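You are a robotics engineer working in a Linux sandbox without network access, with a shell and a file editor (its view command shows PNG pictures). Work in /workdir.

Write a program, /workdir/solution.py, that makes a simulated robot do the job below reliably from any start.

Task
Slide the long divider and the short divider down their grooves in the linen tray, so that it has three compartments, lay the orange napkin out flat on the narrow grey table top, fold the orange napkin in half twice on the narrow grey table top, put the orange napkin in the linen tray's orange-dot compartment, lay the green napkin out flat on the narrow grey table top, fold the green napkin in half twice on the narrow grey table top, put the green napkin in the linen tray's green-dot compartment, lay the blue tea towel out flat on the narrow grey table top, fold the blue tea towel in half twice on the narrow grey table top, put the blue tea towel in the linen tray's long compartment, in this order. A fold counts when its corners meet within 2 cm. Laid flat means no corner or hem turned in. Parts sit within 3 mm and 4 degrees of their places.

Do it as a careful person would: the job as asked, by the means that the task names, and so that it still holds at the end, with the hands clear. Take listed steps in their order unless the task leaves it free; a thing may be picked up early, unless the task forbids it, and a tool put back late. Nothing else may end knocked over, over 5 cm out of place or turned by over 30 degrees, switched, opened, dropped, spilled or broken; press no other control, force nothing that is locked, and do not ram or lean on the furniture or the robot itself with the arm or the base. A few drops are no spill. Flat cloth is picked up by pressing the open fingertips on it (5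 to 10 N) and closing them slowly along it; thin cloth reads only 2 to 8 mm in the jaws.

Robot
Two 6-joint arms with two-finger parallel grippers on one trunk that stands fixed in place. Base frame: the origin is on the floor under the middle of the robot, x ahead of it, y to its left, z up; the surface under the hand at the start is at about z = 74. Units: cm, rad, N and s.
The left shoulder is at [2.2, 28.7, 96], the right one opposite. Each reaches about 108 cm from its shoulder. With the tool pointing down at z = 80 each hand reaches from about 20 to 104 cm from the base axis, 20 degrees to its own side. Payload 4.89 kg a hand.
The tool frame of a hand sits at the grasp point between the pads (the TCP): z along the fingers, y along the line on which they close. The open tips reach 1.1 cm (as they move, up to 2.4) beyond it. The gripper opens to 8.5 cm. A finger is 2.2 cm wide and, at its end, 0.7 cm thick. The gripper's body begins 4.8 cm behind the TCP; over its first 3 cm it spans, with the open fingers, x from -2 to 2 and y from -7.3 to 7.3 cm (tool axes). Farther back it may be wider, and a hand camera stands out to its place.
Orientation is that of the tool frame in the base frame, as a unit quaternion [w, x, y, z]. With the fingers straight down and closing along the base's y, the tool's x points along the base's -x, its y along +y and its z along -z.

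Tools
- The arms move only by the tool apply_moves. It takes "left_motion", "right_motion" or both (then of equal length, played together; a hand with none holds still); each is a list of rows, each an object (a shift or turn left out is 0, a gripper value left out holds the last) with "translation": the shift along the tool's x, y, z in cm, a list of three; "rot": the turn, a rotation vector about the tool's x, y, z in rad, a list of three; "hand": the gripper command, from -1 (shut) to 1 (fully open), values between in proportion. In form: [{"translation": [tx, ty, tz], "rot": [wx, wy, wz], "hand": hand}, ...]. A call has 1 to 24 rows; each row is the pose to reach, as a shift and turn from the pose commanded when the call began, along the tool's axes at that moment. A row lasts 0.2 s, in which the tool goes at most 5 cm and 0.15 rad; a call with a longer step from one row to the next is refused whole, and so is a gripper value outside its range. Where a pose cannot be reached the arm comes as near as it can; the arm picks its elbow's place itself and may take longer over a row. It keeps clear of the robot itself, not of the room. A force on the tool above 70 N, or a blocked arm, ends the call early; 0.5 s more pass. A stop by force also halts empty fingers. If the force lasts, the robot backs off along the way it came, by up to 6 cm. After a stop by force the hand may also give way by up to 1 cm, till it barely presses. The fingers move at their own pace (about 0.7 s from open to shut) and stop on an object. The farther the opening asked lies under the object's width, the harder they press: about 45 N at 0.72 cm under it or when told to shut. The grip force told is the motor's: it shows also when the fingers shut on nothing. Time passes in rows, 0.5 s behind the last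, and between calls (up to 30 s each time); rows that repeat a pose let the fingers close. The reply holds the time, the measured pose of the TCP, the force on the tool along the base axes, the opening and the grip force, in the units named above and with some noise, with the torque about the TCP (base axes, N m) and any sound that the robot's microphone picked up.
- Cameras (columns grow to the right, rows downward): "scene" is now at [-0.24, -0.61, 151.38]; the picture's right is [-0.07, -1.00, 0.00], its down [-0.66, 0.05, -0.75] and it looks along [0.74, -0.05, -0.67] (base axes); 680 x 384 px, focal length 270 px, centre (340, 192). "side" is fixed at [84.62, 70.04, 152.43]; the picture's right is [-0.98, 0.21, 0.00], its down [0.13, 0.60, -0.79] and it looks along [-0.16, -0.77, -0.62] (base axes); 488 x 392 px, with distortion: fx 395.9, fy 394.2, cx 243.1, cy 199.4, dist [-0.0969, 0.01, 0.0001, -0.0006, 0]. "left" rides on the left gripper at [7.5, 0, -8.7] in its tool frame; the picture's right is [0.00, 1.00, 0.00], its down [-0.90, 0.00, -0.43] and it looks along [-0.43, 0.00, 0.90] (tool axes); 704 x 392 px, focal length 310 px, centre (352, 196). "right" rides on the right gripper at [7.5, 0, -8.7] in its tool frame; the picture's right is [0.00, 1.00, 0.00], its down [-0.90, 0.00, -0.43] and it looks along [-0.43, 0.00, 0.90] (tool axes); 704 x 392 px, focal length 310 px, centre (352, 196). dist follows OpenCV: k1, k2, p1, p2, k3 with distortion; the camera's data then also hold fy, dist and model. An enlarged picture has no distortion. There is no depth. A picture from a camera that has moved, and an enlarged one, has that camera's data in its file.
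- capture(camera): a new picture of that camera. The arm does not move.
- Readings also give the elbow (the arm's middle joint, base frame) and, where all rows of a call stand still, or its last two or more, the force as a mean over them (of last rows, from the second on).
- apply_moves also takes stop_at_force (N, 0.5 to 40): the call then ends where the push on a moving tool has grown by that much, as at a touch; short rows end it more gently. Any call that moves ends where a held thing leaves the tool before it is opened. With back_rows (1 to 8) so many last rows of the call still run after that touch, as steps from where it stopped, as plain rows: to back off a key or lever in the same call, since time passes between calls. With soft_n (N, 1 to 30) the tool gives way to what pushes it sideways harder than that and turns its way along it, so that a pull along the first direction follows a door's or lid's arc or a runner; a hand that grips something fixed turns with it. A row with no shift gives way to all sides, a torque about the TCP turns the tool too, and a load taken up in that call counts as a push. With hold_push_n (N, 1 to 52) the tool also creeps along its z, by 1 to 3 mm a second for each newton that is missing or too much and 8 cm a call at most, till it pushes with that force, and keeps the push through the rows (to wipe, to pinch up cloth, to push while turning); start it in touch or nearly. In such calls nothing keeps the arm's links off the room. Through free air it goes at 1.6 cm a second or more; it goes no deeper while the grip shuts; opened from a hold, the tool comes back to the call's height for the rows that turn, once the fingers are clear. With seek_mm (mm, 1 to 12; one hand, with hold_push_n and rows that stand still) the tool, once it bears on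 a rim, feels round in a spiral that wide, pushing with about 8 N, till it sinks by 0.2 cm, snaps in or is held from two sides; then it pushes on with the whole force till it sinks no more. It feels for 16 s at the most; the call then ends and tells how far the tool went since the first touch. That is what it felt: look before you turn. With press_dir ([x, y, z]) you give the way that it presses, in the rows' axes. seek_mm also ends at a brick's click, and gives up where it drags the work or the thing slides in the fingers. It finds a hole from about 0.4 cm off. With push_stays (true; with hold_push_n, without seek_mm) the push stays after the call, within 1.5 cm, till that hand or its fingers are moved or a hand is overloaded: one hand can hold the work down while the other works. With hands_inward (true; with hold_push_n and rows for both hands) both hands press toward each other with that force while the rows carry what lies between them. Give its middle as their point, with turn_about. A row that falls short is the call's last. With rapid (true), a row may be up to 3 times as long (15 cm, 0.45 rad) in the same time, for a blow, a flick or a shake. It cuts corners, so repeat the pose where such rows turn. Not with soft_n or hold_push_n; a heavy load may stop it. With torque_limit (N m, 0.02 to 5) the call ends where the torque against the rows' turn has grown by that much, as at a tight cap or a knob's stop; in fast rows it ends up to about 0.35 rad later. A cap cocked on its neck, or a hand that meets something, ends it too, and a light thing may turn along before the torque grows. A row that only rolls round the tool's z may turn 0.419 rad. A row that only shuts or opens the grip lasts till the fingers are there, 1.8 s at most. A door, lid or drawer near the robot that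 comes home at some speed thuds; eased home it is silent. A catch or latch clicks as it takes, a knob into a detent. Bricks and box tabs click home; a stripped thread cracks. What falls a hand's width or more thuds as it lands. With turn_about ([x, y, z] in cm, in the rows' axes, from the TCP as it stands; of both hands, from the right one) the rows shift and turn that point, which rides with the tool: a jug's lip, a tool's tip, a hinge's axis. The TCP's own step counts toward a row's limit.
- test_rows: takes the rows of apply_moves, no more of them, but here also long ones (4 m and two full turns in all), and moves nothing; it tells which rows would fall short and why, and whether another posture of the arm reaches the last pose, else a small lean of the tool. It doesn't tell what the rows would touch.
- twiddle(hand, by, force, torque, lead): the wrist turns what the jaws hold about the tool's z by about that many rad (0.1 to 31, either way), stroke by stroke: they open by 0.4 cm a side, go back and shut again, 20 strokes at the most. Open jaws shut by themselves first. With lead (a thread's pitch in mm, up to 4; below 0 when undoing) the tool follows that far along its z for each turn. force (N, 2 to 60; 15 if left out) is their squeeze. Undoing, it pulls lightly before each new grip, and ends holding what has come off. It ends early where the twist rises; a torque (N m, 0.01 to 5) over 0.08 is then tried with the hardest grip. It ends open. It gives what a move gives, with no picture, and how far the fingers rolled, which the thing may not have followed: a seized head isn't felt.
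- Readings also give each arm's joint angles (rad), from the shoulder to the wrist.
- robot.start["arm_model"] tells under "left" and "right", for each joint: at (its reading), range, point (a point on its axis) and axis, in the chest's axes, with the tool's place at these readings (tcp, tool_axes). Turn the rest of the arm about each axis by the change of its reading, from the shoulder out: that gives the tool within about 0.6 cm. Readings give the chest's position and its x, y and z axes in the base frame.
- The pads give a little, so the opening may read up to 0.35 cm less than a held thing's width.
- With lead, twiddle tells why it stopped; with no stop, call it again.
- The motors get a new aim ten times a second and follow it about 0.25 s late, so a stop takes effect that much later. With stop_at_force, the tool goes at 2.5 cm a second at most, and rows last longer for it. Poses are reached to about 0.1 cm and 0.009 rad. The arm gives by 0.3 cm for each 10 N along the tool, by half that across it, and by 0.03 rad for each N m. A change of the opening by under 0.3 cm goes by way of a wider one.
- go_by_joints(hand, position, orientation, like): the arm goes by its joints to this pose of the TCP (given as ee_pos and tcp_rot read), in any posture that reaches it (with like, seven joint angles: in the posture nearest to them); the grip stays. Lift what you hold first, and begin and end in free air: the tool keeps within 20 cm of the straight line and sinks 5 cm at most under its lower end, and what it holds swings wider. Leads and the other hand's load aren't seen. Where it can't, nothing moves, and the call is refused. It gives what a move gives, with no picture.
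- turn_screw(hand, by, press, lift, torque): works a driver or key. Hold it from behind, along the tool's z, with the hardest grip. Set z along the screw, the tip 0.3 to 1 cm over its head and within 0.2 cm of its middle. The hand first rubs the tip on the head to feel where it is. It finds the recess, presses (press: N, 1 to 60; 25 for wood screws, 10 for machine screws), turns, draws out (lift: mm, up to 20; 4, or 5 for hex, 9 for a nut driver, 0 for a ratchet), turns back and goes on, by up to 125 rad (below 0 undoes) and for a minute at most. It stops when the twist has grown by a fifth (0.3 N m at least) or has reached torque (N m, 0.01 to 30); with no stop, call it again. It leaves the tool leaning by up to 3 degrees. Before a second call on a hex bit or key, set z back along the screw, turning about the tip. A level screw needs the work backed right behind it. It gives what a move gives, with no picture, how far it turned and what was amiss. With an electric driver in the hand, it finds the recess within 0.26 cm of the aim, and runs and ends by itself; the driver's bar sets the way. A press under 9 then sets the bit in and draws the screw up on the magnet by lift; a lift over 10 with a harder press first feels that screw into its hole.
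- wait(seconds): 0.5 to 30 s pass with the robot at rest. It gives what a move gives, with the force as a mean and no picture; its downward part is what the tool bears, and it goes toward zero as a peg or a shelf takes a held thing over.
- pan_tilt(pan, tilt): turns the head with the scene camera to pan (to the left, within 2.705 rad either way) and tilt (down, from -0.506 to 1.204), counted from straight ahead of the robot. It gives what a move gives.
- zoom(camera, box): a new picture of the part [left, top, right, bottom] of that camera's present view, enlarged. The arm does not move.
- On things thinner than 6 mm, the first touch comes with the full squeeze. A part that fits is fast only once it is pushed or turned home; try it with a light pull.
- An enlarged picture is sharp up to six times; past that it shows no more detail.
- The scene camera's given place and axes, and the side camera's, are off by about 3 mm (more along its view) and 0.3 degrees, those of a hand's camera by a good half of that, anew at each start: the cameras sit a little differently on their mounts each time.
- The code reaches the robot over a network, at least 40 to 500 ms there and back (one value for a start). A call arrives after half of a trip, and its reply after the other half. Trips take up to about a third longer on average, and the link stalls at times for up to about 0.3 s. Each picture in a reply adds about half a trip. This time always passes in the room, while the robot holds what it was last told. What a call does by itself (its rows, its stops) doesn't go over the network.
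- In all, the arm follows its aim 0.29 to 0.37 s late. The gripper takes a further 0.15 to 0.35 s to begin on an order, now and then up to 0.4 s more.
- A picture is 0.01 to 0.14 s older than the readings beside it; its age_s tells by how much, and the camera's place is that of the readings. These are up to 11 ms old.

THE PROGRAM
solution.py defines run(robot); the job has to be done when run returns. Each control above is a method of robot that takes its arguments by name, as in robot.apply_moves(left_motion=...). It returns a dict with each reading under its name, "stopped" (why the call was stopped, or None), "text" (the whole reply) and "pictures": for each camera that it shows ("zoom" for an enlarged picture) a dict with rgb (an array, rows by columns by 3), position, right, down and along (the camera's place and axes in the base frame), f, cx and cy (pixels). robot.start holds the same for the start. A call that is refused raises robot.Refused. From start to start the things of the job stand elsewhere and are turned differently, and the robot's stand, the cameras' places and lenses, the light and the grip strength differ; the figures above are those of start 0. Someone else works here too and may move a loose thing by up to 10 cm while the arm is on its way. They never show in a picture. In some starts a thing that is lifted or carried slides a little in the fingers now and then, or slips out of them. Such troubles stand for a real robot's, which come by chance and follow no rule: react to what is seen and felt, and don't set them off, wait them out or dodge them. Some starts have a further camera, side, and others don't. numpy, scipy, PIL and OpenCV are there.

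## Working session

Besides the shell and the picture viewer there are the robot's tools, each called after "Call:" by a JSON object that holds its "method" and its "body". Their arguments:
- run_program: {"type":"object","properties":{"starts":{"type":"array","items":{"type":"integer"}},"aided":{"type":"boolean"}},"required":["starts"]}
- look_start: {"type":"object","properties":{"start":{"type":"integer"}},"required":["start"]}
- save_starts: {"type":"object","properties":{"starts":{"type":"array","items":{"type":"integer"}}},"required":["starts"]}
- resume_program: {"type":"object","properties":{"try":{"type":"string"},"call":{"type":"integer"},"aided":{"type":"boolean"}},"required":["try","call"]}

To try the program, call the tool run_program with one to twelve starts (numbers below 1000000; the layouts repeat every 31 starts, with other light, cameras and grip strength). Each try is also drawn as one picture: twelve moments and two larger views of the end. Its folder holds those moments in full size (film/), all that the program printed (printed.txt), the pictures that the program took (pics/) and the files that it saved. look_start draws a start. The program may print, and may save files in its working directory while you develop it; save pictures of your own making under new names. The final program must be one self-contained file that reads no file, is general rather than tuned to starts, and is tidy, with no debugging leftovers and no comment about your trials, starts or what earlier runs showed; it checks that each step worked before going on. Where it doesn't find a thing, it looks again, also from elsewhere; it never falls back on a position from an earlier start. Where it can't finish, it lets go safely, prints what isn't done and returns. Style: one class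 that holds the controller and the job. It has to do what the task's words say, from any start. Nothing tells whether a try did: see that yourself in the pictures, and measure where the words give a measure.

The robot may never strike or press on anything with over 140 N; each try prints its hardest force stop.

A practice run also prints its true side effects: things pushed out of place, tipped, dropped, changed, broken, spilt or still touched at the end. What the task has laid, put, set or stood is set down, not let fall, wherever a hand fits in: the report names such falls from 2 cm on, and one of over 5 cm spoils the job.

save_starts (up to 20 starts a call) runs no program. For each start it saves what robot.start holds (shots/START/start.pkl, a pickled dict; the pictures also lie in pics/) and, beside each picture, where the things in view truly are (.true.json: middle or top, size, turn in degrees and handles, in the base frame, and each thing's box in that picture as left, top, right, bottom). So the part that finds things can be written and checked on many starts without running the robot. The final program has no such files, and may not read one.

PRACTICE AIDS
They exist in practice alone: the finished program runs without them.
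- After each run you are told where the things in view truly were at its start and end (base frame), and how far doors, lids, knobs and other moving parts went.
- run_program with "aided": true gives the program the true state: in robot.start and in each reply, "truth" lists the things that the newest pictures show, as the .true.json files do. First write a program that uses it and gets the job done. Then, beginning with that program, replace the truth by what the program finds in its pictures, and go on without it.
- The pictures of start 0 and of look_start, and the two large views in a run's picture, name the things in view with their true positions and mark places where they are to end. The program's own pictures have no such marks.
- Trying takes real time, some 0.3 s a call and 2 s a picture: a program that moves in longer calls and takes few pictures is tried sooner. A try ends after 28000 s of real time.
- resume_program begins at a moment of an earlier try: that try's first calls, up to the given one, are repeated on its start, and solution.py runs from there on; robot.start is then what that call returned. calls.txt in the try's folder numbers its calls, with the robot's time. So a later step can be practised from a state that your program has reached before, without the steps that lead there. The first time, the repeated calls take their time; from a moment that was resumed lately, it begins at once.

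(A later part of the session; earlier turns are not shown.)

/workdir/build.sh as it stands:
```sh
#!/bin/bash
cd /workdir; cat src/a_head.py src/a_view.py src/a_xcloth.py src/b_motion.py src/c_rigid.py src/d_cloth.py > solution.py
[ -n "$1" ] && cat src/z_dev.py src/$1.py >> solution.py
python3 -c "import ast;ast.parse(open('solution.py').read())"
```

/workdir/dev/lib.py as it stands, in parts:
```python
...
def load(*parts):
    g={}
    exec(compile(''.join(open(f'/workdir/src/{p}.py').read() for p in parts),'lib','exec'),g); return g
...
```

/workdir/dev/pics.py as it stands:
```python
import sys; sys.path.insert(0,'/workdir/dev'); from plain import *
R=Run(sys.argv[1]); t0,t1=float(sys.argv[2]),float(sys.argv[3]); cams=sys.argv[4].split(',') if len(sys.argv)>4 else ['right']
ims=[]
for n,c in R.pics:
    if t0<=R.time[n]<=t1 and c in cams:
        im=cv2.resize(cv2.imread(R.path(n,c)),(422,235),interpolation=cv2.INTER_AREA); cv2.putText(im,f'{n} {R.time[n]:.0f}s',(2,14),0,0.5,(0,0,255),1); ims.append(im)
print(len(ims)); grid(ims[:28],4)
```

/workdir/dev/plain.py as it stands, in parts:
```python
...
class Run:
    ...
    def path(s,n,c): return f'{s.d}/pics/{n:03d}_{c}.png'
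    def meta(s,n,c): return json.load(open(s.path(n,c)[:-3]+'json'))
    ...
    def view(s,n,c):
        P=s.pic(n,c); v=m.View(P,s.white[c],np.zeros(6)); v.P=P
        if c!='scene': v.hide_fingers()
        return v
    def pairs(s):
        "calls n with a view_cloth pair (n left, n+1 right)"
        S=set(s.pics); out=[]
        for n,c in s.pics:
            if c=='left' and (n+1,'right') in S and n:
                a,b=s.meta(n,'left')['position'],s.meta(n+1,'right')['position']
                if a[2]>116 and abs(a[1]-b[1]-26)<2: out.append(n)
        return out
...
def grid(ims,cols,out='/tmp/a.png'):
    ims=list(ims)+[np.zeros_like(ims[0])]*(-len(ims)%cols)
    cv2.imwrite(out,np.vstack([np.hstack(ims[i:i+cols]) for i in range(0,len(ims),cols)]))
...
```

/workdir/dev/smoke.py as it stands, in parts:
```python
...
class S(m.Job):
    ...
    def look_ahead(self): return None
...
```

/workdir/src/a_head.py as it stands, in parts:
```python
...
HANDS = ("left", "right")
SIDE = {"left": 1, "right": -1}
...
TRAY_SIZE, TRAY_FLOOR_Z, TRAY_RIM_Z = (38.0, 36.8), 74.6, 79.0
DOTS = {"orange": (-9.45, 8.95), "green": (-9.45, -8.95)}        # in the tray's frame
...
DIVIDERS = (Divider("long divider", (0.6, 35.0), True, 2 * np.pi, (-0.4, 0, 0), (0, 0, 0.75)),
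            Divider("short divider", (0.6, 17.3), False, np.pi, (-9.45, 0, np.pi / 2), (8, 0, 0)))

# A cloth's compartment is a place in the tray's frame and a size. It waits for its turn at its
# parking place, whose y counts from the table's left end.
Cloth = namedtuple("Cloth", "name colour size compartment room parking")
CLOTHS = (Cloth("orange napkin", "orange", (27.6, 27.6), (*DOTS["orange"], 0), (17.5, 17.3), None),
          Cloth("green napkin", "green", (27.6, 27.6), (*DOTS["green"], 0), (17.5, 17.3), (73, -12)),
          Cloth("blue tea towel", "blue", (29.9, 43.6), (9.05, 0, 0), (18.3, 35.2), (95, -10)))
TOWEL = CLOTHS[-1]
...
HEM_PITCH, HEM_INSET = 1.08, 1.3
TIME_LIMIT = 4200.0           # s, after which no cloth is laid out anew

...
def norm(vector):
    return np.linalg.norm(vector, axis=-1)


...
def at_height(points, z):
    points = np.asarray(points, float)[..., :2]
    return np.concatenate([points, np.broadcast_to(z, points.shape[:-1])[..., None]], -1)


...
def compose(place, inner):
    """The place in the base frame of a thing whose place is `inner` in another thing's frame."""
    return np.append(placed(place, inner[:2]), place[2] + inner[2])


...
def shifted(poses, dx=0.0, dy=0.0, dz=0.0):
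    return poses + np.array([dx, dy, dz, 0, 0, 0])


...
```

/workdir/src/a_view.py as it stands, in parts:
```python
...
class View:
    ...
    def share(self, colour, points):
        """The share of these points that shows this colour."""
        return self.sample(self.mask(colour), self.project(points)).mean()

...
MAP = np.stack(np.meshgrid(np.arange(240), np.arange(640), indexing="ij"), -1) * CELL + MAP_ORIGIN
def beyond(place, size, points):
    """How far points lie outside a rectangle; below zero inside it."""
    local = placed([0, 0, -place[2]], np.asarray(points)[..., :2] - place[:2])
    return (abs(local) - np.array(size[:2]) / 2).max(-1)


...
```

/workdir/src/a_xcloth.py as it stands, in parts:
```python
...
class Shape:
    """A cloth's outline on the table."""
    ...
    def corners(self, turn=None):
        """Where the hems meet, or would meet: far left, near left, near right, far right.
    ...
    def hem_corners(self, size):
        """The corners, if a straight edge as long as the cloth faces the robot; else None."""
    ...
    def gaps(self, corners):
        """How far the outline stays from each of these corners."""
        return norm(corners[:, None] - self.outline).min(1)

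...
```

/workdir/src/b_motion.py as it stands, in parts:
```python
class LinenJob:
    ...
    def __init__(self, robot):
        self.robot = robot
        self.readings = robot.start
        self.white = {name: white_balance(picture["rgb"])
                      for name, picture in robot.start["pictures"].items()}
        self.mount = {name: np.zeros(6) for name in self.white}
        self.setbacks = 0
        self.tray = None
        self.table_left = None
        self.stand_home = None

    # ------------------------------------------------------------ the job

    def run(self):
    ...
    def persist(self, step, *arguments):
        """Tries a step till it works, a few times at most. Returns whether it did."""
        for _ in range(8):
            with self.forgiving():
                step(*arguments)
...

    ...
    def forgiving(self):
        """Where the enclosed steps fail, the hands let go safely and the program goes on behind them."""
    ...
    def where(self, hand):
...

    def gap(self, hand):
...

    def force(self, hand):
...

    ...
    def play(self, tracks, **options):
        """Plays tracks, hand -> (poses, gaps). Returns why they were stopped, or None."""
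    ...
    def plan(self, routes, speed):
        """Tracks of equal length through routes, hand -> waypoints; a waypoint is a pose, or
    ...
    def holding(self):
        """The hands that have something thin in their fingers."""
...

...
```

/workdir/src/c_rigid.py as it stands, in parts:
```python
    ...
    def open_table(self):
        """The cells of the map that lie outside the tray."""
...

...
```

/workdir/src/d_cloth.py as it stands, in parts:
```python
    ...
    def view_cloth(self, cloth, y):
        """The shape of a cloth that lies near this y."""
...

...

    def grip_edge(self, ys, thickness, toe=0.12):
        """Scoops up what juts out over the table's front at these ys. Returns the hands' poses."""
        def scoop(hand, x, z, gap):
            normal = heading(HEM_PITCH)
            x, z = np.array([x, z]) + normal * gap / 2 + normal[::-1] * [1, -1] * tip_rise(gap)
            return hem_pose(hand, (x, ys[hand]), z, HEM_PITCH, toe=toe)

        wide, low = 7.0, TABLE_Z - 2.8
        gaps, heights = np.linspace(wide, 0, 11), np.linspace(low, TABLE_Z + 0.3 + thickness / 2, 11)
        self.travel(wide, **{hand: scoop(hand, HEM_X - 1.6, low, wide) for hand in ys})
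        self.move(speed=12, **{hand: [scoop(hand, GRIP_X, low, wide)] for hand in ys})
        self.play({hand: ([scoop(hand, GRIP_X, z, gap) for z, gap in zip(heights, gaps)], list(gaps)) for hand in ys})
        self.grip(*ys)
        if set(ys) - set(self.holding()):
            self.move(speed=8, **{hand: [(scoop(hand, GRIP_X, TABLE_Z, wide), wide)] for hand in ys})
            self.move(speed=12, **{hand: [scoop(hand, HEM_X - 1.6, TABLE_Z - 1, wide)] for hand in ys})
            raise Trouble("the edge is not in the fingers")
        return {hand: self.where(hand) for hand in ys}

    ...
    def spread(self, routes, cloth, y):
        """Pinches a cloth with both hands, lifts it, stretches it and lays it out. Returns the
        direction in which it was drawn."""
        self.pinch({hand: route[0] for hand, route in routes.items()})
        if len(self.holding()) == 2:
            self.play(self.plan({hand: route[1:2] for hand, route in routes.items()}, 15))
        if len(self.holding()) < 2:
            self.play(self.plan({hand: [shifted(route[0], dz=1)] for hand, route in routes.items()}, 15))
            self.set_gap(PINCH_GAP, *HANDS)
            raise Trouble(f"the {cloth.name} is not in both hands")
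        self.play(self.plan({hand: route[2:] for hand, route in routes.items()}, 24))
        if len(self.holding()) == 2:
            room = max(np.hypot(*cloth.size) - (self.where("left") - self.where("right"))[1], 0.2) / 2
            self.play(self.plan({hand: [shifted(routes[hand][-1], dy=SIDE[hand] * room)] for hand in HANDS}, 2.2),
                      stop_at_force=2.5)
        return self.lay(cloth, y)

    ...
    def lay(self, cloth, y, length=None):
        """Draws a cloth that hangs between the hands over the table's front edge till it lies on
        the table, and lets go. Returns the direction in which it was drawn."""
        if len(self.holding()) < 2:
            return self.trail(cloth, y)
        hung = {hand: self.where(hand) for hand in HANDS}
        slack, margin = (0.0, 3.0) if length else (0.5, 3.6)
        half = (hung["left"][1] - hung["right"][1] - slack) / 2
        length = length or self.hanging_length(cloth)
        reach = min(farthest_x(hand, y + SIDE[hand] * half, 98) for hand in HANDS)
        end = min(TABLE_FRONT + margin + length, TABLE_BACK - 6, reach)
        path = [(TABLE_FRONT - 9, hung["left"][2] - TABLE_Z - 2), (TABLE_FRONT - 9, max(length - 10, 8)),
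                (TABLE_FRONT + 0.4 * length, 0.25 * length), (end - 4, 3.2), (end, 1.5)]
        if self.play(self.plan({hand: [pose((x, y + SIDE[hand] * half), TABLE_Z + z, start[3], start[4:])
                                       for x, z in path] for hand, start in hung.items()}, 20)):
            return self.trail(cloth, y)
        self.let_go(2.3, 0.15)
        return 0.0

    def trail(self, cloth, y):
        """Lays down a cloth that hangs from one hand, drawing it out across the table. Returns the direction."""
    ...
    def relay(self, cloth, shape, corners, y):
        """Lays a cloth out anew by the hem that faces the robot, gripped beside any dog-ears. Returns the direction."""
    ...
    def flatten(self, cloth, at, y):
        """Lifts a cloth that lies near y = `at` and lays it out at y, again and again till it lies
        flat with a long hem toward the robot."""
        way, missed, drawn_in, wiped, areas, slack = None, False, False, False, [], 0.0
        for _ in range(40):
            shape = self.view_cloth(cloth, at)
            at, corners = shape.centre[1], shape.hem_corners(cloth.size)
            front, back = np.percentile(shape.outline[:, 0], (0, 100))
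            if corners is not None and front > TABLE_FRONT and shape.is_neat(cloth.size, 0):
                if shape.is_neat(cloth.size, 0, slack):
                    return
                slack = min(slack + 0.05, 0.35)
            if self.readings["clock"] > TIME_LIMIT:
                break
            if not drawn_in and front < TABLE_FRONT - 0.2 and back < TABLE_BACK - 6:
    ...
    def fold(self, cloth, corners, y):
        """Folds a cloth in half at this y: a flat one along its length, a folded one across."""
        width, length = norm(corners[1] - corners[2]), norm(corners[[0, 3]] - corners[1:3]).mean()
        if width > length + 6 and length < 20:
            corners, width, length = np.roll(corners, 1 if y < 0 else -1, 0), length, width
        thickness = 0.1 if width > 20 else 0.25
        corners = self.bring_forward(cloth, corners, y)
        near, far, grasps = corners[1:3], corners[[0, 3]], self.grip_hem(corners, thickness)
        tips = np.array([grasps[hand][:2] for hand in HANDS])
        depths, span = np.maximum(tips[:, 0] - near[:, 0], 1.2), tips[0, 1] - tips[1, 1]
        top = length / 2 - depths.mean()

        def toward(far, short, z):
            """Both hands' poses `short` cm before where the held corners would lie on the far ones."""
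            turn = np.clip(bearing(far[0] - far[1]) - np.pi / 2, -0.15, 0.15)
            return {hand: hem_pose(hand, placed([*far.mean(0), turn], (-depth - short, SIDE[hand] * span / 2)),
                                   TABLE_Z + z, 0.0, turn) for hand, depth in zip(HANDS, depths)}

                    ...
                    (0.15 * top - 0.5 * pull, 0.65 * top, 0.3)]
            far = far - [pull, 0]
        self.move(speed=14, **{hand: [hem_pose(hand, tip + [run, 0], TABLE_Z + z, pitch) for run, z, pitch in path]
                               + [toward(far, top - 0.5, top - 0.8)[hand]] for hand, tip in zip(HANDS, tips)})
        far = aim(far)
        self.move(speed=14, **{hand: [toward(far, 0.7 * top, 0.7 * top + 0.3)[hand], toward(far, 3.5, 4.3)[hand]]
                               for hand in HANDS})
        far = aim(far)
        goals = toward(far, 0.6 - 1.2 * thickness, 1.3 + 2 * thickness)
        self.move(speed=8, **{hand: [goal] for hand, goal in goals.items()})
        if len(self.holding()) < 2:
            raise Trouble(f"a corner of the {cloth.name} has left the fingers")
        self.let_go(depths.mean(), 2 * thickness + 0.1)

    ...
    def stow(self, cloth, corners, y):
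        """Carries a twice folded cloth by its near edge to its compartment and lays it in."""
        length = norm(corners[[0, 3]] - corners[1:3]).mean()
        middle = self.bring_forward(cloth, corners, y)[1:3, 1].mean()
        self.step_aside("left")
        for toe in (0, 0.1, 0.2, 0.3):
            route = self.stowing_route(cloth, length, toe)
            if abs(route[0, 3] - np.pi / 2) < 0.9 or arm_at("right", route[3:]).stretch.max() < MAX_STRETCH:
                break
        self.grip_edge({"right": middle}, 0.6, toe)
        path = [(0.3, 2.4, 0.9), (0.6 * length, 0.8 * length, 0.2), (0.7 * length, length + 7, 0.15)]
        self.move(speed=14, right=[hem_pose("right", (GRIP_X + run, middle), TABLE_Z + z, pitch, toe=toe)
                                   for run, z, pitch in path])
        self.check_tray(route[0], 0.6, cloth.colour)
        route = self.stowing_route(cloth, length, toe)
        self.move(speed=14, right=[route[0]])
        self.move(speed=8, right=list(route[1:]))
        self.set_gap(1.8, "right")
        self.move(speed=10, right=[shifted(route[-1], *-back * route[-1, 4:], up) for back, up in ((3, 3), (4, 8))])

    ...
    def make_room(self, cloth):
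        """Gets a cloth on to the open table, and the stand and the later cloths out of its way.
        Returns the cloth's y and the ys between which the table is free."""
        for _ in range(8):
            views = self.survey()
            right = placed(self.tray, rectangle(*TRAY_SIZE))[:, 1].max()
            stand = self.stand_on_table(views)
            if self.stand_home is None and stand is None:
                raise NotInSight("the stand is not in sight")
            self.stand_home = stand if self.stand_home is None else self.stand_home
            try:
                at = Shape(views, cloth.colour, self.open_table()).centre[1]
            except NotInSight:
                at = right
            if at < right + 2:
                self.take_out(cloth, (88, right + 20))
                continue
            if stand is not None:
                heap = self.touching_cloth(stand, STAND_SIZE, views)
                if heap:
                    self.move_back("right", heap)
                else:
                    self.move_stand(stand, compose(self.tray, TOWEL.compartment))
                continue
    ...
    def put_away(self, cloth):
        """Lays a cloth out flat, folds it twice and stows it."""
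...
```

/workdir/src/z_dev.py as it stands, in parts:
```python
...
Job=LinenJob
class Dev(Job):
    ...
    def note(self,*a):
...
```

```bash
cd /workdir && cat > dev/story.py <<'E'
import sys; sys.path.insert(0,'/workdir/dev'); from plain import *
import pickle
for d in sorted(glob.glob(f'/workdir/runs/{sys.argv[1]}_start*'))[int(sys.argv[2])::2]:
    if d[-2:] in sys.argv[3:]: continue
    R=Run(os.path.basename(d)); out=[]
    for n in R.pairs():
        V=[R.view(n,'left'),R.view(n+1,'right')]; y=np.mean([v.position[1] for v in V])
        pts=m.at_height(np.stack(np.meshgrid(np.arange(61,98),y+np.arange(-12,13)),-1),74.3)
        cloth=max(m.CLOTHS,key=lambda c:V[0].share(c.colour,pts))
        try: s=m.Shape(V,cloth.colour,R.b.open_table())
        except m.Trouble: continue
        c=s.corners()
        out.append(dict(n=n,t=R.time[n],col=cloth.colour,area=s.area/np.prod(cloth.size),sides=m.norm(c-np.roll(c,1,0)),gaps=s.gaps(c),front=s.outline[:,0].min(),hem=s.hem_corners(cloth.size) is not None,top=top(V[0],s.centre[1],25,0.25)))
    pickle.dump(out,open(f'/tmp/story_{os.path.basename(d)}.pkl','wb'))
E
(python3 dev/story.py 034 0 74 & python3 dev/story.py 034 1 74; wait); cat > dev/story2.py <<'E'
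import pickle,glob,sys,itertools
for f in sorted(glob.glob(f'/tmp/story_{sys.argv[1]}*.pkl')):
    S=pickle.load(open(f,'rb'))
    for col,g in itertools.groupby(S,lambda e:e['col']):
        g=list(g); print(f[-6:-4],col[0],f"{g[0]['t']:.0f}-{g[-1]['t']:.0f}",' '.join(f"{e['area']*100:.0f}"+('h' if e['hem'] else '') for e in g if e['front']>59.4)[:230])
E
python3 dev/story2.py 034
```

```text
70 o 218-472 23 61h 97h 90h 95h 96h 48 25 26
70 g 530-768 31 40 81h 96h 96h 48 24 26
70 b 814-1172 19 15 48 59 89 90 96h 94h 94h 48 25 25
71 o 222-480 25 35 53 68h 95h 94h 48 25 25
71 g 538-862 31 56 92h 83 94h 87h 94h 89h 94h 94h 47 25 26
71 b 907-1387 17 24 24 59 86 85h 96h 91h 95h 93h 96h 96h 49 25 25
72 o 213-700 25 35 49 48 46 46 47 51 58 77 96h 90 78h 95h 97h 96h 48 25 25
72 g 745-1057 32 57 63 92h 89h 95h 92h 95h 95h 49 24 25
72 b 1104-4226 21 24 76 95h 96h 96h 49 25 26 12 45 68h 96h 67 84h 97h 97h 49 25 26 21 40 60 79h 87h 97h 97h 49 25 26 26 50 66h 96h 92h 96h 97h 97h 50 25 26 25 37 48 47 38 32 98h 98h 48 25 26 21 55 66 49 82h 80h 96h 93h 96h 96h 49 25 26 19 20 69 
73 o 246-516 31 33 25 42 96h 96h 49 25 26
73 g 564-804 32 33 69h 96h 96h 49 25 26
73 b 852-2188 18 24 23 32 29 23 38 48 44 51 85h 98h 98h 50 26 26 16 16 30 21 41 41 32 27 76 89 88h 84h 95h 94h 97h 97h 48 26 26
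75 o 284-724 27 23 49 93h 89h 96h 41 38 83h 96h 95h 49 24 25
75 g 776-1098 32 58 79h 94h 87h 95h 95h 48 25 26
75 b 1151-1802 18 35 61 86 90 88 90 89 52 77h 97h 95h 97h 97h 49 25 26
76 o 245-610 27 24 42 85h 91h 96h 97h 97h 48 25 25
76 g 659-1412 32 66 80h 97h 90h 96h 96h 49 25 27 27 28 88h 97h 41 72h 96h 91h 97h 97h 50 24 26
76 b 1463-2032 18 23 38 66 86 88 91 95h 92h 97h 94h 97h 97h 50 26 26
77 o 216-482 26 29 56 70 93h 96h 96h 48 25 26
77 g 526-784 31 32 64h 96h 88h 96h 96h 48 25 25
77 b 829-1255 13 19 45 47 53 68 87h 84h 95h 92h 97h 96h 49 25 26
78 o 197-404 24 33 79h 95h 95h 48 24 26
78 g 448-730 31 40 45 59 94h 89h 94h 94h 48 25 25
78 b 773-1141 16 29 58 69h 95h 90 94h 97h 97h 49 25 25
79 o 311-618 24 21 38 93h 86h 94h 95h 48 24 25
79 g 683-968 31 32 45 78h 95h 95h 48 25 25
79 b 1018-1386 16 28 27 57 70h 95h 95h 48 25 25
80 o 224-835 32 42 41 41 32 33 24 30 43 10 27 37 82h 95h 86h 93h 95h 95h 49 24 26
80 g 883-1153 32 34 54 89h 88h 95h 96h 48 25 26
80 b 1201-1686 17 23 40 89 89 93h 92h 95h 97h 97h 49 25 25
81 o 417-736 29 32 49 79h 97h 97h 89h 96h 96h 49 25 26
81 g 779-1058 32 57 58 84h 97h 89h 97h 97h 49 24 26
81 b 1101-1718 16 23 28 65 58 43 45 58 45 93h 89h 96h 95h 96h 94h 97h 97h 50 26 27
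```

```bash
cd /workdir && python3 - <<'E'
import glob,json,numpy as np
a=[]
for f in sorted(glob.glob('runs/033_start*/p*_scene_*.json')):
    n=json.load(open(f))['now']
    if 0.07<n['left_finger_gap']<2.2 and 0.07<n['right_finger_gap']<2.2:
        a.append((n['left_contact_force'][1],n['right_contact_force'][1],n['left_ee_pos'][1]-n['right_ee_pos'][1]))
a=np.array(a); print(len(a),np.percentile(a[:,0],(0,5,25,50,75,95,100)).round(1),np.percentile(a[:,1],(0,5,25,50,75,95,100)).round(1))
print(np.sort(a[:,2]).round(1))
E
```

```text
135 [-5.6 -3.6 -2.8 -2.2 -1.6 -0.2  0.5] [-1.   0.5  1.8  2.3  2.9  3.9  4.8]
[13.3 14.  14.1 14.1 14.4 15.  15.2 15.6 16.2 16.3 16.8 16.8 16.9 17.1
 17.2 17.4 17.8 18.1 18.1 18.2 18.3 18.3 19.  19.2 19.4 20.  20.  20.2
 20.2 20.4 20.6 20.8 20.9 20.9 21.2 21.3 21.3 21.3 21.5 21.7 21.7 22.1
 22.1 22.3 22.3 22.3 22.4 22.5 22.8 22.8 22.9 23.3 23.6 23.6 23.8 23.8
 23.8 24.4 24.5 24.6 25.1 25.9 25.9 26.7 27.3 27.5 28.1 28.7 28.9 29.4
 29.8 30.  30.4 30.5 31.  31.7 31.9 32.2 32.2 33.1 33.2 33.3 33.4 33.7
 33.9 34.2 34.3 34.6 34.6 34.7 34.8 35.2 35.6 35.7 35.8 36.1 36.1 36.2
 36.6 36.7 36.7 36.8 37.3 37.5 37.8 37.8 37.8 37.9 38.  38.  38.  38.
 38.  38.  38.  38.3 38.4 38.5 38.7 38.8 39.  39.1 39.2 39.6 39.6 40.1
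 40.2 40.2 41.1 45.3 46.7 46.9 47.3 48.2 50.3]
```

```bash
cd /workdir && cat > dev/story3.py <<'E'
import pickle,sys,cv2,numpy as np
sys.path.insert(0,'/workdir/dev'); from plain import grid
ims=[]
for a in sys.argv[2:]:
    st,col,t0,t1=a.split(':')
    for e in pickle.load(open(f'/tmp/story_{sys.argv[1]}_start{st}.pkl','rb')):
        if e['col'][0]==col and float(t0)<=e['t']<=float(t1):
            im=e['top'].copy(); cv2.putText(im,f"{st} {e['n']} {e['t']:.0f}s {e['area']:.2f}",(2,14),0,0.45,(0,0,255),1); ims.append(im)
grid(ims,8)
E
python3 dev/story3.py 034 80:o:0:640 73:o:0:420 73:b:1550:1950 72:o:0:480
```

```text
(no output)
```

View /tmp/a.png

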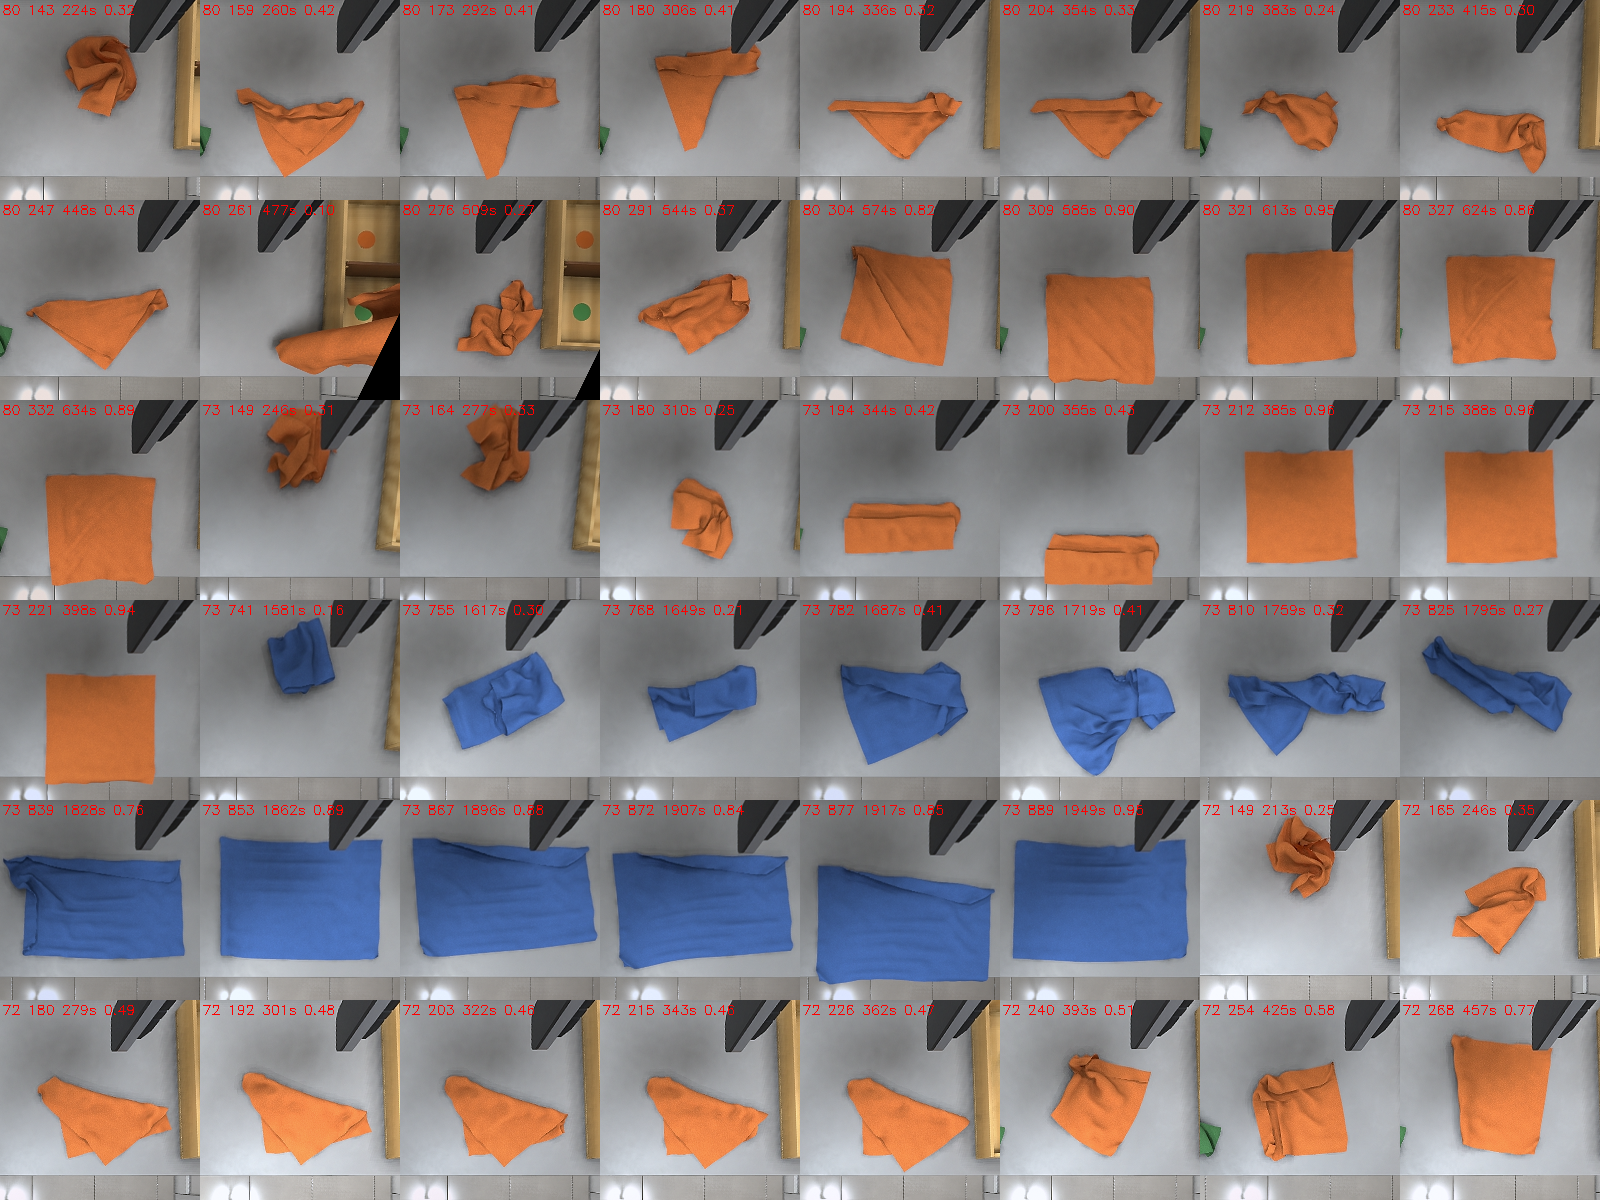

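```bash
cd /workdir && python3 dev/pics.py 034_start80 445 510 right,left,scene; awk '$2>445 && $2<480' runs/034_start80/calls.txt | tr '\n' ';'; python3 - <<'E'
import sys; sys.path.insert(0,'/workdir/dev'); from plain import *
R=Run('034_start80')
for n,c in R.pics:
    if 445<R.time[n]<510: print(n,c,R.meta(n,c)['position'])
E
```

```text
8
209 447.3 s apply_moves;210 447.5 s capture;211 448.0 s capture;212 451.3 s apply_moves;213 452.6 s apply_moves;214 456.3 s apply_moves;215 457.7 s apply_moves;216 460.2 s apply_moves;217 461.6 s apply_moves;218 461.8 s capture;219 467.4 s apply_moves;220 470.4 s apply_moves;221 473.1 s apply_moves;222 477.1 s apply_moves;223 477.4 s capture;224 478.1 s capture;247 left [59.09, 0.77, 120.72]
248 right [59.28, -25.5, 121.05]
256 scene [-0.31, -1.49, 151.45]
261 left [59.16, 0.73, 120.95]
262 right [58.93, -25.09, 121.04]
272 scene [-0.31, -1.48, 151.45]
276 left [58.75, 0.73, 120.9]
277 right [59.18, -25.45, 121.06]
```

View /tmp/a.png

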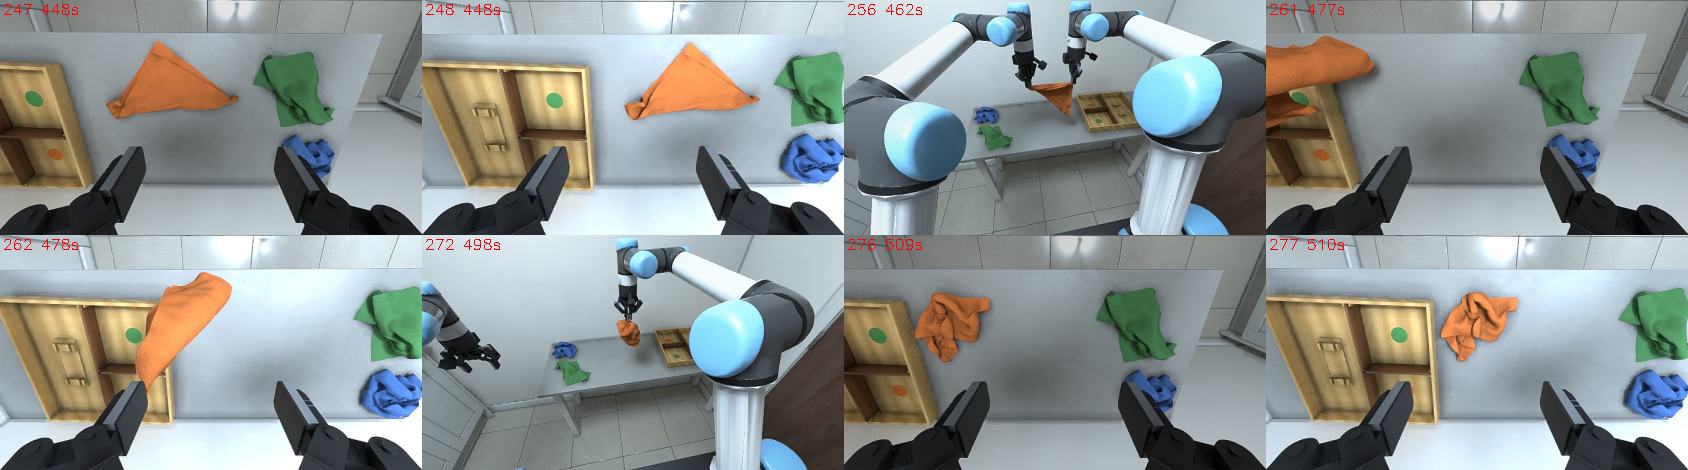

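```bash
cd /workdir && python3 - <<'E'
import sys; sys.path.insert(0,'dev'); from ed import sub
sub('d_cloth','''        goals = toward(far, 0.6 - 1.2 * thickness, 1.3 + 2 * thickness)''','''        goals = toward(far, short, 1.3 + 2 * thickness)''')
sub('d_cloth','''        thickness = 0.1 if width > 20 else 0.25
''','''        thickness, short = (0.1, 0.75) if width > 20 else (0.25, 1.2)
''')
sub('d_cloth','''        def toward(far, short, z):
            """Both hands' poses `short` cm before where the held corners would lie on the far ones."""''','''        def toward(far, before, z):
            """Both hands' poses so many cm before where the held corners would lie on the far ones."""''')
sub('d_cloth','''(-depth - short, SIDE[hand] * span / 2)''','''(-depth - before, SIDE[hand] * span / 2)''')
# four layers in the jaws
sub('a_head','''# A cloth's compartment is a place in the tray's frame and a size. It waits for its turn at its
# parking place, whose y counts from the table's left end.
Cloth = namedtuple("Cloth", "name colour size compartment room parking")
CLOTHS = (Cloth("orange napkin", "orange", (27.6, 27.6), (*DOTS["orange"], 0), (17.5, 17.3), None),
          Cloth("green napkin", "green", (27.6, 27.6), (*DOTS["green"], 0), (17.5, 17.3), (73, -12)),
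          Cloth("blue tea towel", "blue", (29.9, 43.6), (9.05, 0, 0), (18.3, 35.2), (95, -10)))''',
'''# A cloth's stack is the least that four layers of it read in the jaws. Its compartment is a place in
# the tray's frame, with so much room. It waits for its turn at its parking place, whose y counts
# from the table's left end.
Cloth = namedtuple("Cloth", "name colour size stack compartment room parking")
CLOTHS = (Cloth("orange napkin", "orange", (27.6, 27.6), 0.225, (*DOTS["orange"], 0), (17.5, 17.3), None),
          Cloth("green napkin", "green", (27.6, 27.6), 0.225, (*DOTS["green"], 0), (17.5, 17.3), (73, -12)),
          Cloth("blue tea towel", "blue", (29.9, 43.6), 0.315, (9.05, 0, 0), (18.3, 35.2), (95, -10)))''')
sub('d_cloth','''    def grip_edge(self, ys, thickness, toe=0.12):
        """Scoops up what juts out over the table's front at these ys. Returns the hands' poses."""''','''    def grip_edge(self, ys, thickness, toe=0.12, least=0.0):
        """Scoops up what juts out over the table's front at these ys; it has to read at least so
        much in the jaws. Returns the hands' poses."""''')
sub('d_cloth','''        if set(ys) - set(self.holding()):''','''        if set(ys) - set(self.holding()) or min(map(self.gap, ys)) < least:''')
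sub('d_cloth','''        self.grip_edge({"right": middle}, 0.6, toe)''','''        self.grip_edge({"right": middle}, 0.6, toe, cloth.stack)''')
# cloth in the long compartment
sub('d_cloth','''            if at < right + 2:
''','''            spare = MAP[beyond(compose(self.tray, TOWEL.compartment), TOWEL.room, MAP) < -3.5]
            if at < right + 2 or views[1].share(cloth.colour, at_height(spare, TRAY_FLOOR_Z + 1)) > 0.2:
''')
# tug
sub('d_cloth','''        if len(self.holding()) == 2:
            room = max(np.hypot(*cloth.size) - (self.where("left") - self.where("right"))[1], 0.2) / 2
            self.play(self.plan({hand: [shifted(routes[hand][-1], dy=SIDE[hand] * room)] for hand in HANDS}, 2.2),
                      stop_at_force=2.5)
        return self.lay(cloth, y)
''','''        self.stretch(max(np.hypot(*cloth.size) - (self.where("left") - self.where("right"))[1], 0.2), 2.5)
        return self.lay(cloth, y)

    def stretch(self, most, force):
        """Moves the hands apart by so much at most, till a cloth between them pulls with this force."""
        if len(self.holding()) == 2:
            self.play(self.plan({hand: [shifted(self.where(hand), dy=SIDE[hand] * most / 2)] for hand in HANDS}, 2.2),
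                      stop_at_force=force)
''')
sub('d_cloth','''        if len(self.holding()) < 2:
            return self.trail(cloth, y)
        hung = {hand: self.where(hand) for hand in HANDS}
''','''        hung = {hand: self.where(hand) for hand in HANDS}
        if self.tugging:
            self.stretch(6, 7)
        if len(self.holding()) < 2:
            return self.trail(cloth, y)
''')
sub('d_cloth','''        for _ in range(40):
            shape = self.view_cloth(cloth, at)
''','''        for count in range(40):
            shape = self.view_cloth(cloth, at)
            self.tugging = count > 14 and count % 3 > 0 and shape.area > 0.88 * np.prod(cloth.size)
''')
sub('b_motion','''        self.stand_home = None

''','''        self.stand_home = None
        self.tugging = False                            # whether a cloth is tugged, to undo a caught pleat

''')
sub('b_motion','''        for _ in range(8):
            with self.forgiving():
                step(*arguments)''','''        for _ in range(8 if self.readings["clock"] < TIME_LIMIT else 2):
            with self.forgiving():
                step(*arguments)''')
sub('a_head','TIME_LIMIT = 4200.0 ','TIME_LIMIT = 3300.0 ')
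E
./build.sh full; cat > /tmp/t11.py <<'E'
import sys; sys.path.insert(0,'/workdir/dev'); from plain import *
for d in sorted(glob.glob(f'/workdir/runs/03[34]_start*'))[int(sys.argv[1])::2]:
    R=Run(os.path.basename(d)); S=set(R.pics); out=[]
    spare=m.at_height(m.MAP[m.beyond(m.compose(R.b.tray,m.TOWEL.compartment),m.TOWEL.room,m.MAP)<-3.5],75.6)
    for n,c in R.pics:
        if c=='right' and n and (n-1,'left') in S and R.time[n]<1700 and R.meta(n,c)['position'][1]<-44 and R.meta(n,c)['position'][2]>120 and R.time[n]>110:
            v=R.view(n,c); sh=[v.share(k,spare) for k in ('orange','green','blue')]
            out.append((round(max(sh),2),n,'ogb'[np.argmax(sh)]))
    print(d[-11:],len(out),[(float(a),b,c) for a,b,c in sorted(out)[::-1][:3]])
E
python3 /tmp/t11.py 0 > /tmp/x0 & python3 /tmp/t11.py 1 > /tmp/x1; wait; sort /tmp/x0 /tmp/x1
```

```text
033_start58 7 [(0.0, 685, 'o'), (0.0, 670, 'o'), (0.0, 503, 'o')]
033_start59 6 [(0.0, 719, 'o'), (0.0, 554, 'o'), (0.0, 287, 'o')]
033_start60 7 [(0.0, 639, 'o'), (0.0, 625, 'o'), (0.0, 461, 'o')]
033_start61 7 [(0.0, 814, 'o'), (0.0, 800, 'o'), (0.0, 465, 'o')]
033_start62 7 [(0.0, 629, 'o'), (0.0, 615, 'o'), (0.0, 475, 'o')]
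033_start63 7 [(0.0, 761, 'o'), (0.0, 747, 'o'), (0.0, 523, 'o')]
033_start64 5 [(0.0, 478, 'o'), (0.0, 279, 'o'), (0.0, 145, 'o')]
033_start65 8 [(0.0, 761, 'o'), (0.0, 747, 'o'), (0.0, 586, 'o')]
033_start66 7 [(0.0, 654, 'o'), (0.0, 640, 'o'), (0.0, 471, 'o')]
033_start67 8 [(0.0, 860, 'o'), (0.0, 845, 'o'), (0.0, 560, 'o')]
033_start68 9 [(0.0, 383, 'o'), (0.0, 368, 'o'), (0.0, 289, 'o')]
033_start69 9 [(0.0, 761, 'o'), (0.0, 746, 'o'), (0.0, 576, 'o')]
034_start70 7 [(0.0, 600, 'o'), (0.0, 585, 'o'), (0.0, 435, 'o')]
034_start71 7 [(0.0, 690, 'o'), (0.0, 676, 'o'), (0.0, 478, 'o')]
034_start72 9 [(0.6100000143051147, 768, 'b'), (0.4000000059604645, 783, 'b'), (0.0, 736, 'o')]
034_start73 10 [(0.7599999904632568, 694, 'b'), (0.0, 725, 'o'), (0.0, 709, 'o')]
034_start74 5 [(0.0, 842, 'o'), (0.0, 323, 'o'), (0.0, 130, 'o')]
034_start75 6 [(0.0, 545, 'o'), (0.0, 382, 'o'), (0.0, 169, 'o')]
034_start76 6 [(0.0, 682, 'o'), (0.0, 471, 'o'), (0.0, 330, 'o')]
034_start77 7 [(0.0, 697, 'o'), (0.0, 682, 'o'), (0.0, 486, 'o')]
034_start78 7 [(0.0, 623, 'o'), (0.0, 608, 'o'), (0.0, 446, 'o')]
034_start79 9 [(0.0, 644, 'o'), (0.0, 629, 'o'), (0.0, 496, 'o')]
034_start80 7 [(0.0, 805, 'o'), (0.0, 790, 'o'), (0.0, 596, 'o')]
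034_start81 10 [(0.20000000298023224, 104, 'o'), (0.12999999523162842, 137, 'o'), (0.0, 878, 'o')]
```

```bash
cd /workdir && sed -i 's/TRAY_FLOOR_Z + 1)) > 0.2:/TRAY_FLOOR_Z + 1)) > 0.1:/' src/d_cloth.py && cat > src/tug.py <<'E'
def _stretch(self,most,force):
    before=(self.where('left')-self.where('right'))[1]
    Job.stretch(self,most,force)
    self.note('stretch',force,before,(self.where('left')-self.where('right'))[1],self.force('left'),self.force('right'),self.gap('left'),self.gap('right'))
    if force>3: self.tag='tug'; self.look_ahead(); self.tag=''
Dev.stretch=_stretch
def _flatten(self,cloth,at,y):
    Job.flatten(self,cloth,at,y)
    for k in range(2):
        s=self.view_cloth(cloth,y); c=s.hem_corners(cloth.size)
        if c is None: break
        self.tugging=True
        with self.forgiving(): self.relay(cloth,s,c,y)
    Job.flatten(self,cloth,y,y)
Dev.flatten=_flatten
def run(robot):
    b=Dev(robot); b.limit=900
    try:
        b.persist(b.measure_tray)
        for d in DIVIDERS: b.persist(b.fit_divider,d)
        b.put_away(CLOTHS[0])
    except Exception: b.note(traceback.format_exc())
    b.note('END')
E
./build.sh full && timeout 500 python3 dev/smoke.py 0 2>&1 | grep -v close; ./build.sh tug
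```

```text
Traceback (most recent call last):
  File "/workdir/dev/smoke.py", line 60, in <module>
    b.folding=False; b.turn_round(b.neat_corners(cloth,2,y2)); b.rep('turn'); b.while_neat(b.stow,cloth,2,y2,y2); b.rep('stow')
                                                                              ~~~~~~~~~~~~^^^^^^^^^^^^^^^^^^^^^^
  File "/workdir/solution.py", line 1808, in while_neat
    raise Trouble(f"the {cloth.name} cannot be taken up")
sol.Trouble: the orange napkin cannot be taken up
Traceback (most recent call last):
  File "/workdir/dev/smoke.py", line 60, in <module>
    b.folding=False; b.turn_round(b.neat_corners(cloth,2,y2)); b.rep('turn'); b.while_neat(b.stow,cloth,2,y2,y2); b.rep('stow')
                                                                              ~~~~~~~~~~~~^^^^^^^^^^^^^^^^^^^^^^
  File "/workdir/solution.py", line 1808, in while_neat
    raise Trouble(f"the {cloth.name} cannot be taken up")
sol.Trouble: the green napkin cannot be taken up
Traceback (most recent call last):
  File "/workdir/dev/smoke.py", line 60, in <module>
    b.folding=False; b.turn_round(b.neat_corners(cloth,2,y2)); b.rep('turn'); b.while_neat(b.stow,cloth,2,y2,y2); b.rep('stow')
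                                                                              ~~~~~~~~~~~~^^^^^^^^^^^^^^^^^^^^^^
  File "/workdir/solution.py", line 1808, in while_neat
    raise Trouble(f"the {cloth.name} cannot be taken up")
sol.Trouble: the blue tea towel cannot be taken up
Setback: the edge is not in the fingers
Setback: the edge is not in the fingers
Setback: the edge is not in the fingers
0 orange y -13 | wipe c2.4 r0.4 s79 | relay c9.3 r1.6 s80 | fold1 c9.1 r1.6 s80 | fold2 c3.2 r1.6 s79 | turn c6.1 r1.7 s78
Setback: the edge is not in the fingers
Setback: the edge is not in the fingers
Setback: the edge is not in the fingers
0 green y -9 | wipe c2.3 r0.4 s79 | relay c7.1 r1.5 s79 | fold1 c9.1 r1.5 s79 | fold2 c3.3 r1.5 s78 | turn c6.1 r1.6 s77
Setback: the edge is not in the fingers
Setback: the edge is not in the fingers
Setback: the edge is not in the fingers
0 blue y 0 | wipe c2.5 r0.4 s79 | relay c7.1 r1.5 s79 | fold1 c11.1 r1.5 s79 | fold2 c0.9 r1.5 s79 | turn c8.0 r1.6 s80
```

Call:
{"method": "run_program", "body": {"starts": [16,8,15,22], "aided": true}}

```text
start 16: the program ran to its end; ended at 417 s after 182 calls; force stops 0; side effects: orange napkin is still touched; picture: runs/035_start16/film.png
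truly, at the start (base frame, cm): linen tray middle [82.5, -59.1, 76.5], turned -94.0 degrees; long divider middle [66.5, -14.3, 76.9], turned -2.0 degrees; short divider middle [70.2, -14.4, 76.9], turned -2.0 degrees; orange napkin middle [83.2, -17.8, 75.9]; narrow grey table top top [83.3, -27.0, 74.0], turned -90.0 degrees; linen tray's orange-dot compartment top [92.0, -50.2, 74.6], turned -94.0 degrees; green napkin middle [74.5, 22.8, 75.8]; linen tray's green-dot compartment top [74.1, -49.1, 74.6], turned -94.0 degrees; blue tea towel middle [88.2, 5.3, 76.0]; linen tray's long compartment top [81.9, -68.1, 74.6], turned -94.0 degrees; divider stand middle [68.5, -14.3, 74.8], turned -2.0 degrees
truly, at the end (base frame, cm): linen tray middle [82.5, -59.1, 76.5], turned -94.0 degrees; long divider middle [82.6, -58.4, 77.0], turned -94.0 degrees; short divider middle [83.1, -49.6, 77.0], turned 177.0 degrees; orange napkin middle [67.0, -13.8, 98.8]; narrow grey table top top [83.3, -27.0, 74.0], turned -90.0 degrees; linen tray's orange-dot compartment top [92.0, -50.2, 74.6], turned -94.0 degrees; green napkin middle [74.5, 22.8, 75.8]; linen tray's green-dot compartment top [74.1, -49.1, 74.6], turned -94.0 degrees; blue tea towel middle [94.4, 28.0, 76.2]; linen tray's long compartment top [81.9, -68.1, 74.6], turned -94.0 degrees
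Setback: the orange napkin is not in both hands

start 8: the program ran to its end; ended at 452 s after 205 calls; force stops 0; side effects: none; picture: runs/035_start8/film.png
truly, at the start (base frame, cm): linen tray middle [81.3, -58.1, 76.5], turned -91.0 degrees; long divider middle [67.2, -8.1, 76.9], turned 15.0 degrees; short divider middle [70.8, -7.2, 76.9], turned 15.0 degrees; orange napkin middle [87.3, -16.0, 76.0]; narrow grey table top top [83.3, -27.0, 74.0], turned -90.0 degrees; linen tray's orange-dot compartment top [90.4, -48.8, 74.6], turned -91.0 degrees; green napkin middle [74.5, 22.8, 75.8]; linen tray's green-dot compartment top [72.5, -48.6, 74.6], turned -91.0 degrees; blue tea towel middle [88.2, 5.3, 76.0]; linen tray's long compartment top [81.2, -67.2, 74.6], turned -91.0 degrees; divider stand middle [69.1, -7.6, 74.8], turned 15.0 degrees
truly, at the end (base frame, cm): linen tray middle [81.3, -58.1, 76.5], turned -91.0 degrees; long divider middle [81.3, -57.4, 77.0], turned -91.0 degrees; short divider middle [81.3, -48.7, 77.0], turned 179.0 degrees; orange napkin middle [77.0, -13.6, 74.1]; narrow grey table top top [83.3, -27.0, 74.0], turned -90.0 degrees; linen tray's orange-dot compartment top [90.4, -48.8, 74.6], turned -91.0 degrees; green napkin middle [74.5, 22.8, 75.8]; linen tray's green-dot compartment top [72.5, -48.6, 74.6], turned -91.0 degrees; blue tea towel middle [95.0, 29.4, 75.9]; linen tray's long compartment top [81.2, -67.2, 74.6], turned -91.0 degrees; divider stand middle [81.0, -67.1, 75.4], turned -90.0 degrees

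start 15: the program ran to its end; ended at 417 s after 227 calls; force stops 0; side effects: orange napkin is still touched; picture: runs/035_start15/film.png
truly, at the start (base frame, cm): linen tray middle [82.8, -67.0, 76.5], turned 82.0 degrees; long divider middle [67.2, -24.5, 76.9], turned -2.0 degrees; short divider middle [70.9, -24.6, 76.9], turned -2.0 degrees; orange napkin middle [88.0, -28.8, 76.0]; narrow grey table top top [83.3, -37.0, 74.0], turned -90.0 degrees; linen tray's orange-dot compartment top [72.6, -75.1, 74.6], turned 82.0 degrees; green napkin middle [74.5, 12.8, 75.8]; linen tray's green-dot compartment top [90.4, -77.5, 74.6], turned 82.0 degrees; blue tea towel middle [88.2, -4.7, 76.0]; linen tray's long compartment top [84.0, -58.0, 74.6], turned 82.0 degrees; divider stand middle [69.2, -24.6, 74.8], turned -2.0 degrees
truly, at the end (base frame, cm): linen tray middle [82.8, -67.0, 76.5], turned 82.0 degrees; long divider middle [82.6, -67.6, 77.0], turned 82.0 degrees; short divider middle [81.4, -76.4, 77.0], turned 173.0 degrees; orange napkin middle [68.4, -22.7, 77.3]; narrow grey table top top [83.3, -37.0, 74.0], turned -90.0 degrees; linen tray's orange-dot compartment top [72.6, -75.1, 74.6], turned 82.0 degrees; green napkin middle [74.5, 12.8, 75.8]; linen tray's green-dot compartment top [90.4, -77.5, 74.6], turned 82.0 degrees; blue tea towel middle [96.4, 18.0, 76.5]; linen tray's long compartment top [84.0, -58.0, 74.6], turned 82.0 degrees; divider stand middle [84.5, -58.0, 75.4], turned -98.0 degrees
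Setback: the edge is not in the fingers

start 22: the program ran to its end; ended at 406 s after 179 calls; force stops 0; side effects: orange napkin is still touched; picture: runs/035_start22/film.png
truly, at the start (base frame, cm): linen tray middle [82.8, -65.2, 76.5], turned -91.0 degrees; long divider middle [64.6, -21.6, 76.9], turned -4.0 degrees; short divider middle [68.3, -21.9, 76.9], turned -4.0 degrees; orange napkin middle [85.2, -28.3, 76.0]; narrow grey table top top [83.3, -32.0, 74.0], turned -90.0 degrees; linen tray's orange-dot compartment top [91.9, -55.9, 74.6], turned -91.0 degrees; green napkin middle [74.5, 17.8, 75.8]; linen tray's green-dot compartment top [74.0, -55.7, 74.6], turned -91.0 degrees; blue tea towel middle [88.2, 0.3, 76.0]; linen tray's long compartment top [82.7, -74.3, 74.6], turned -91.0 degrees; divider stand middle [66.6, -21.8, 74.8], turned -4.0 degrees
truly, at the end (base frame, cm): linen tray middle [82.8, -65.2, 76.5], turned -91.0 degrees; long divider middle [82.8, -64.5, 77.0], turned -91.0 degrees; short divider middle [83.0, -55.9, 77.0], turned 179.0 degrees; orange napkin middle [70.3, -19.7, 74.3]; narrow grey table top top [83.3, -32.0, 74.0], turned -90.0 degrees; linen tray's orange-dot compartment top [91.9, -55.9, 74.6], turned -91.0 degrees; green napkin middle [74.5, 17.8, 75.8]; linen tray's green-dot compartment top [74.0, -55.7, 74.6], turned -91.0 degrees; blue tea towel middle [96.4, 22.8, 76.4]; linen tray's long compartment top [82.7, -74.3, 74.6], turned -91.0 degrees
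```

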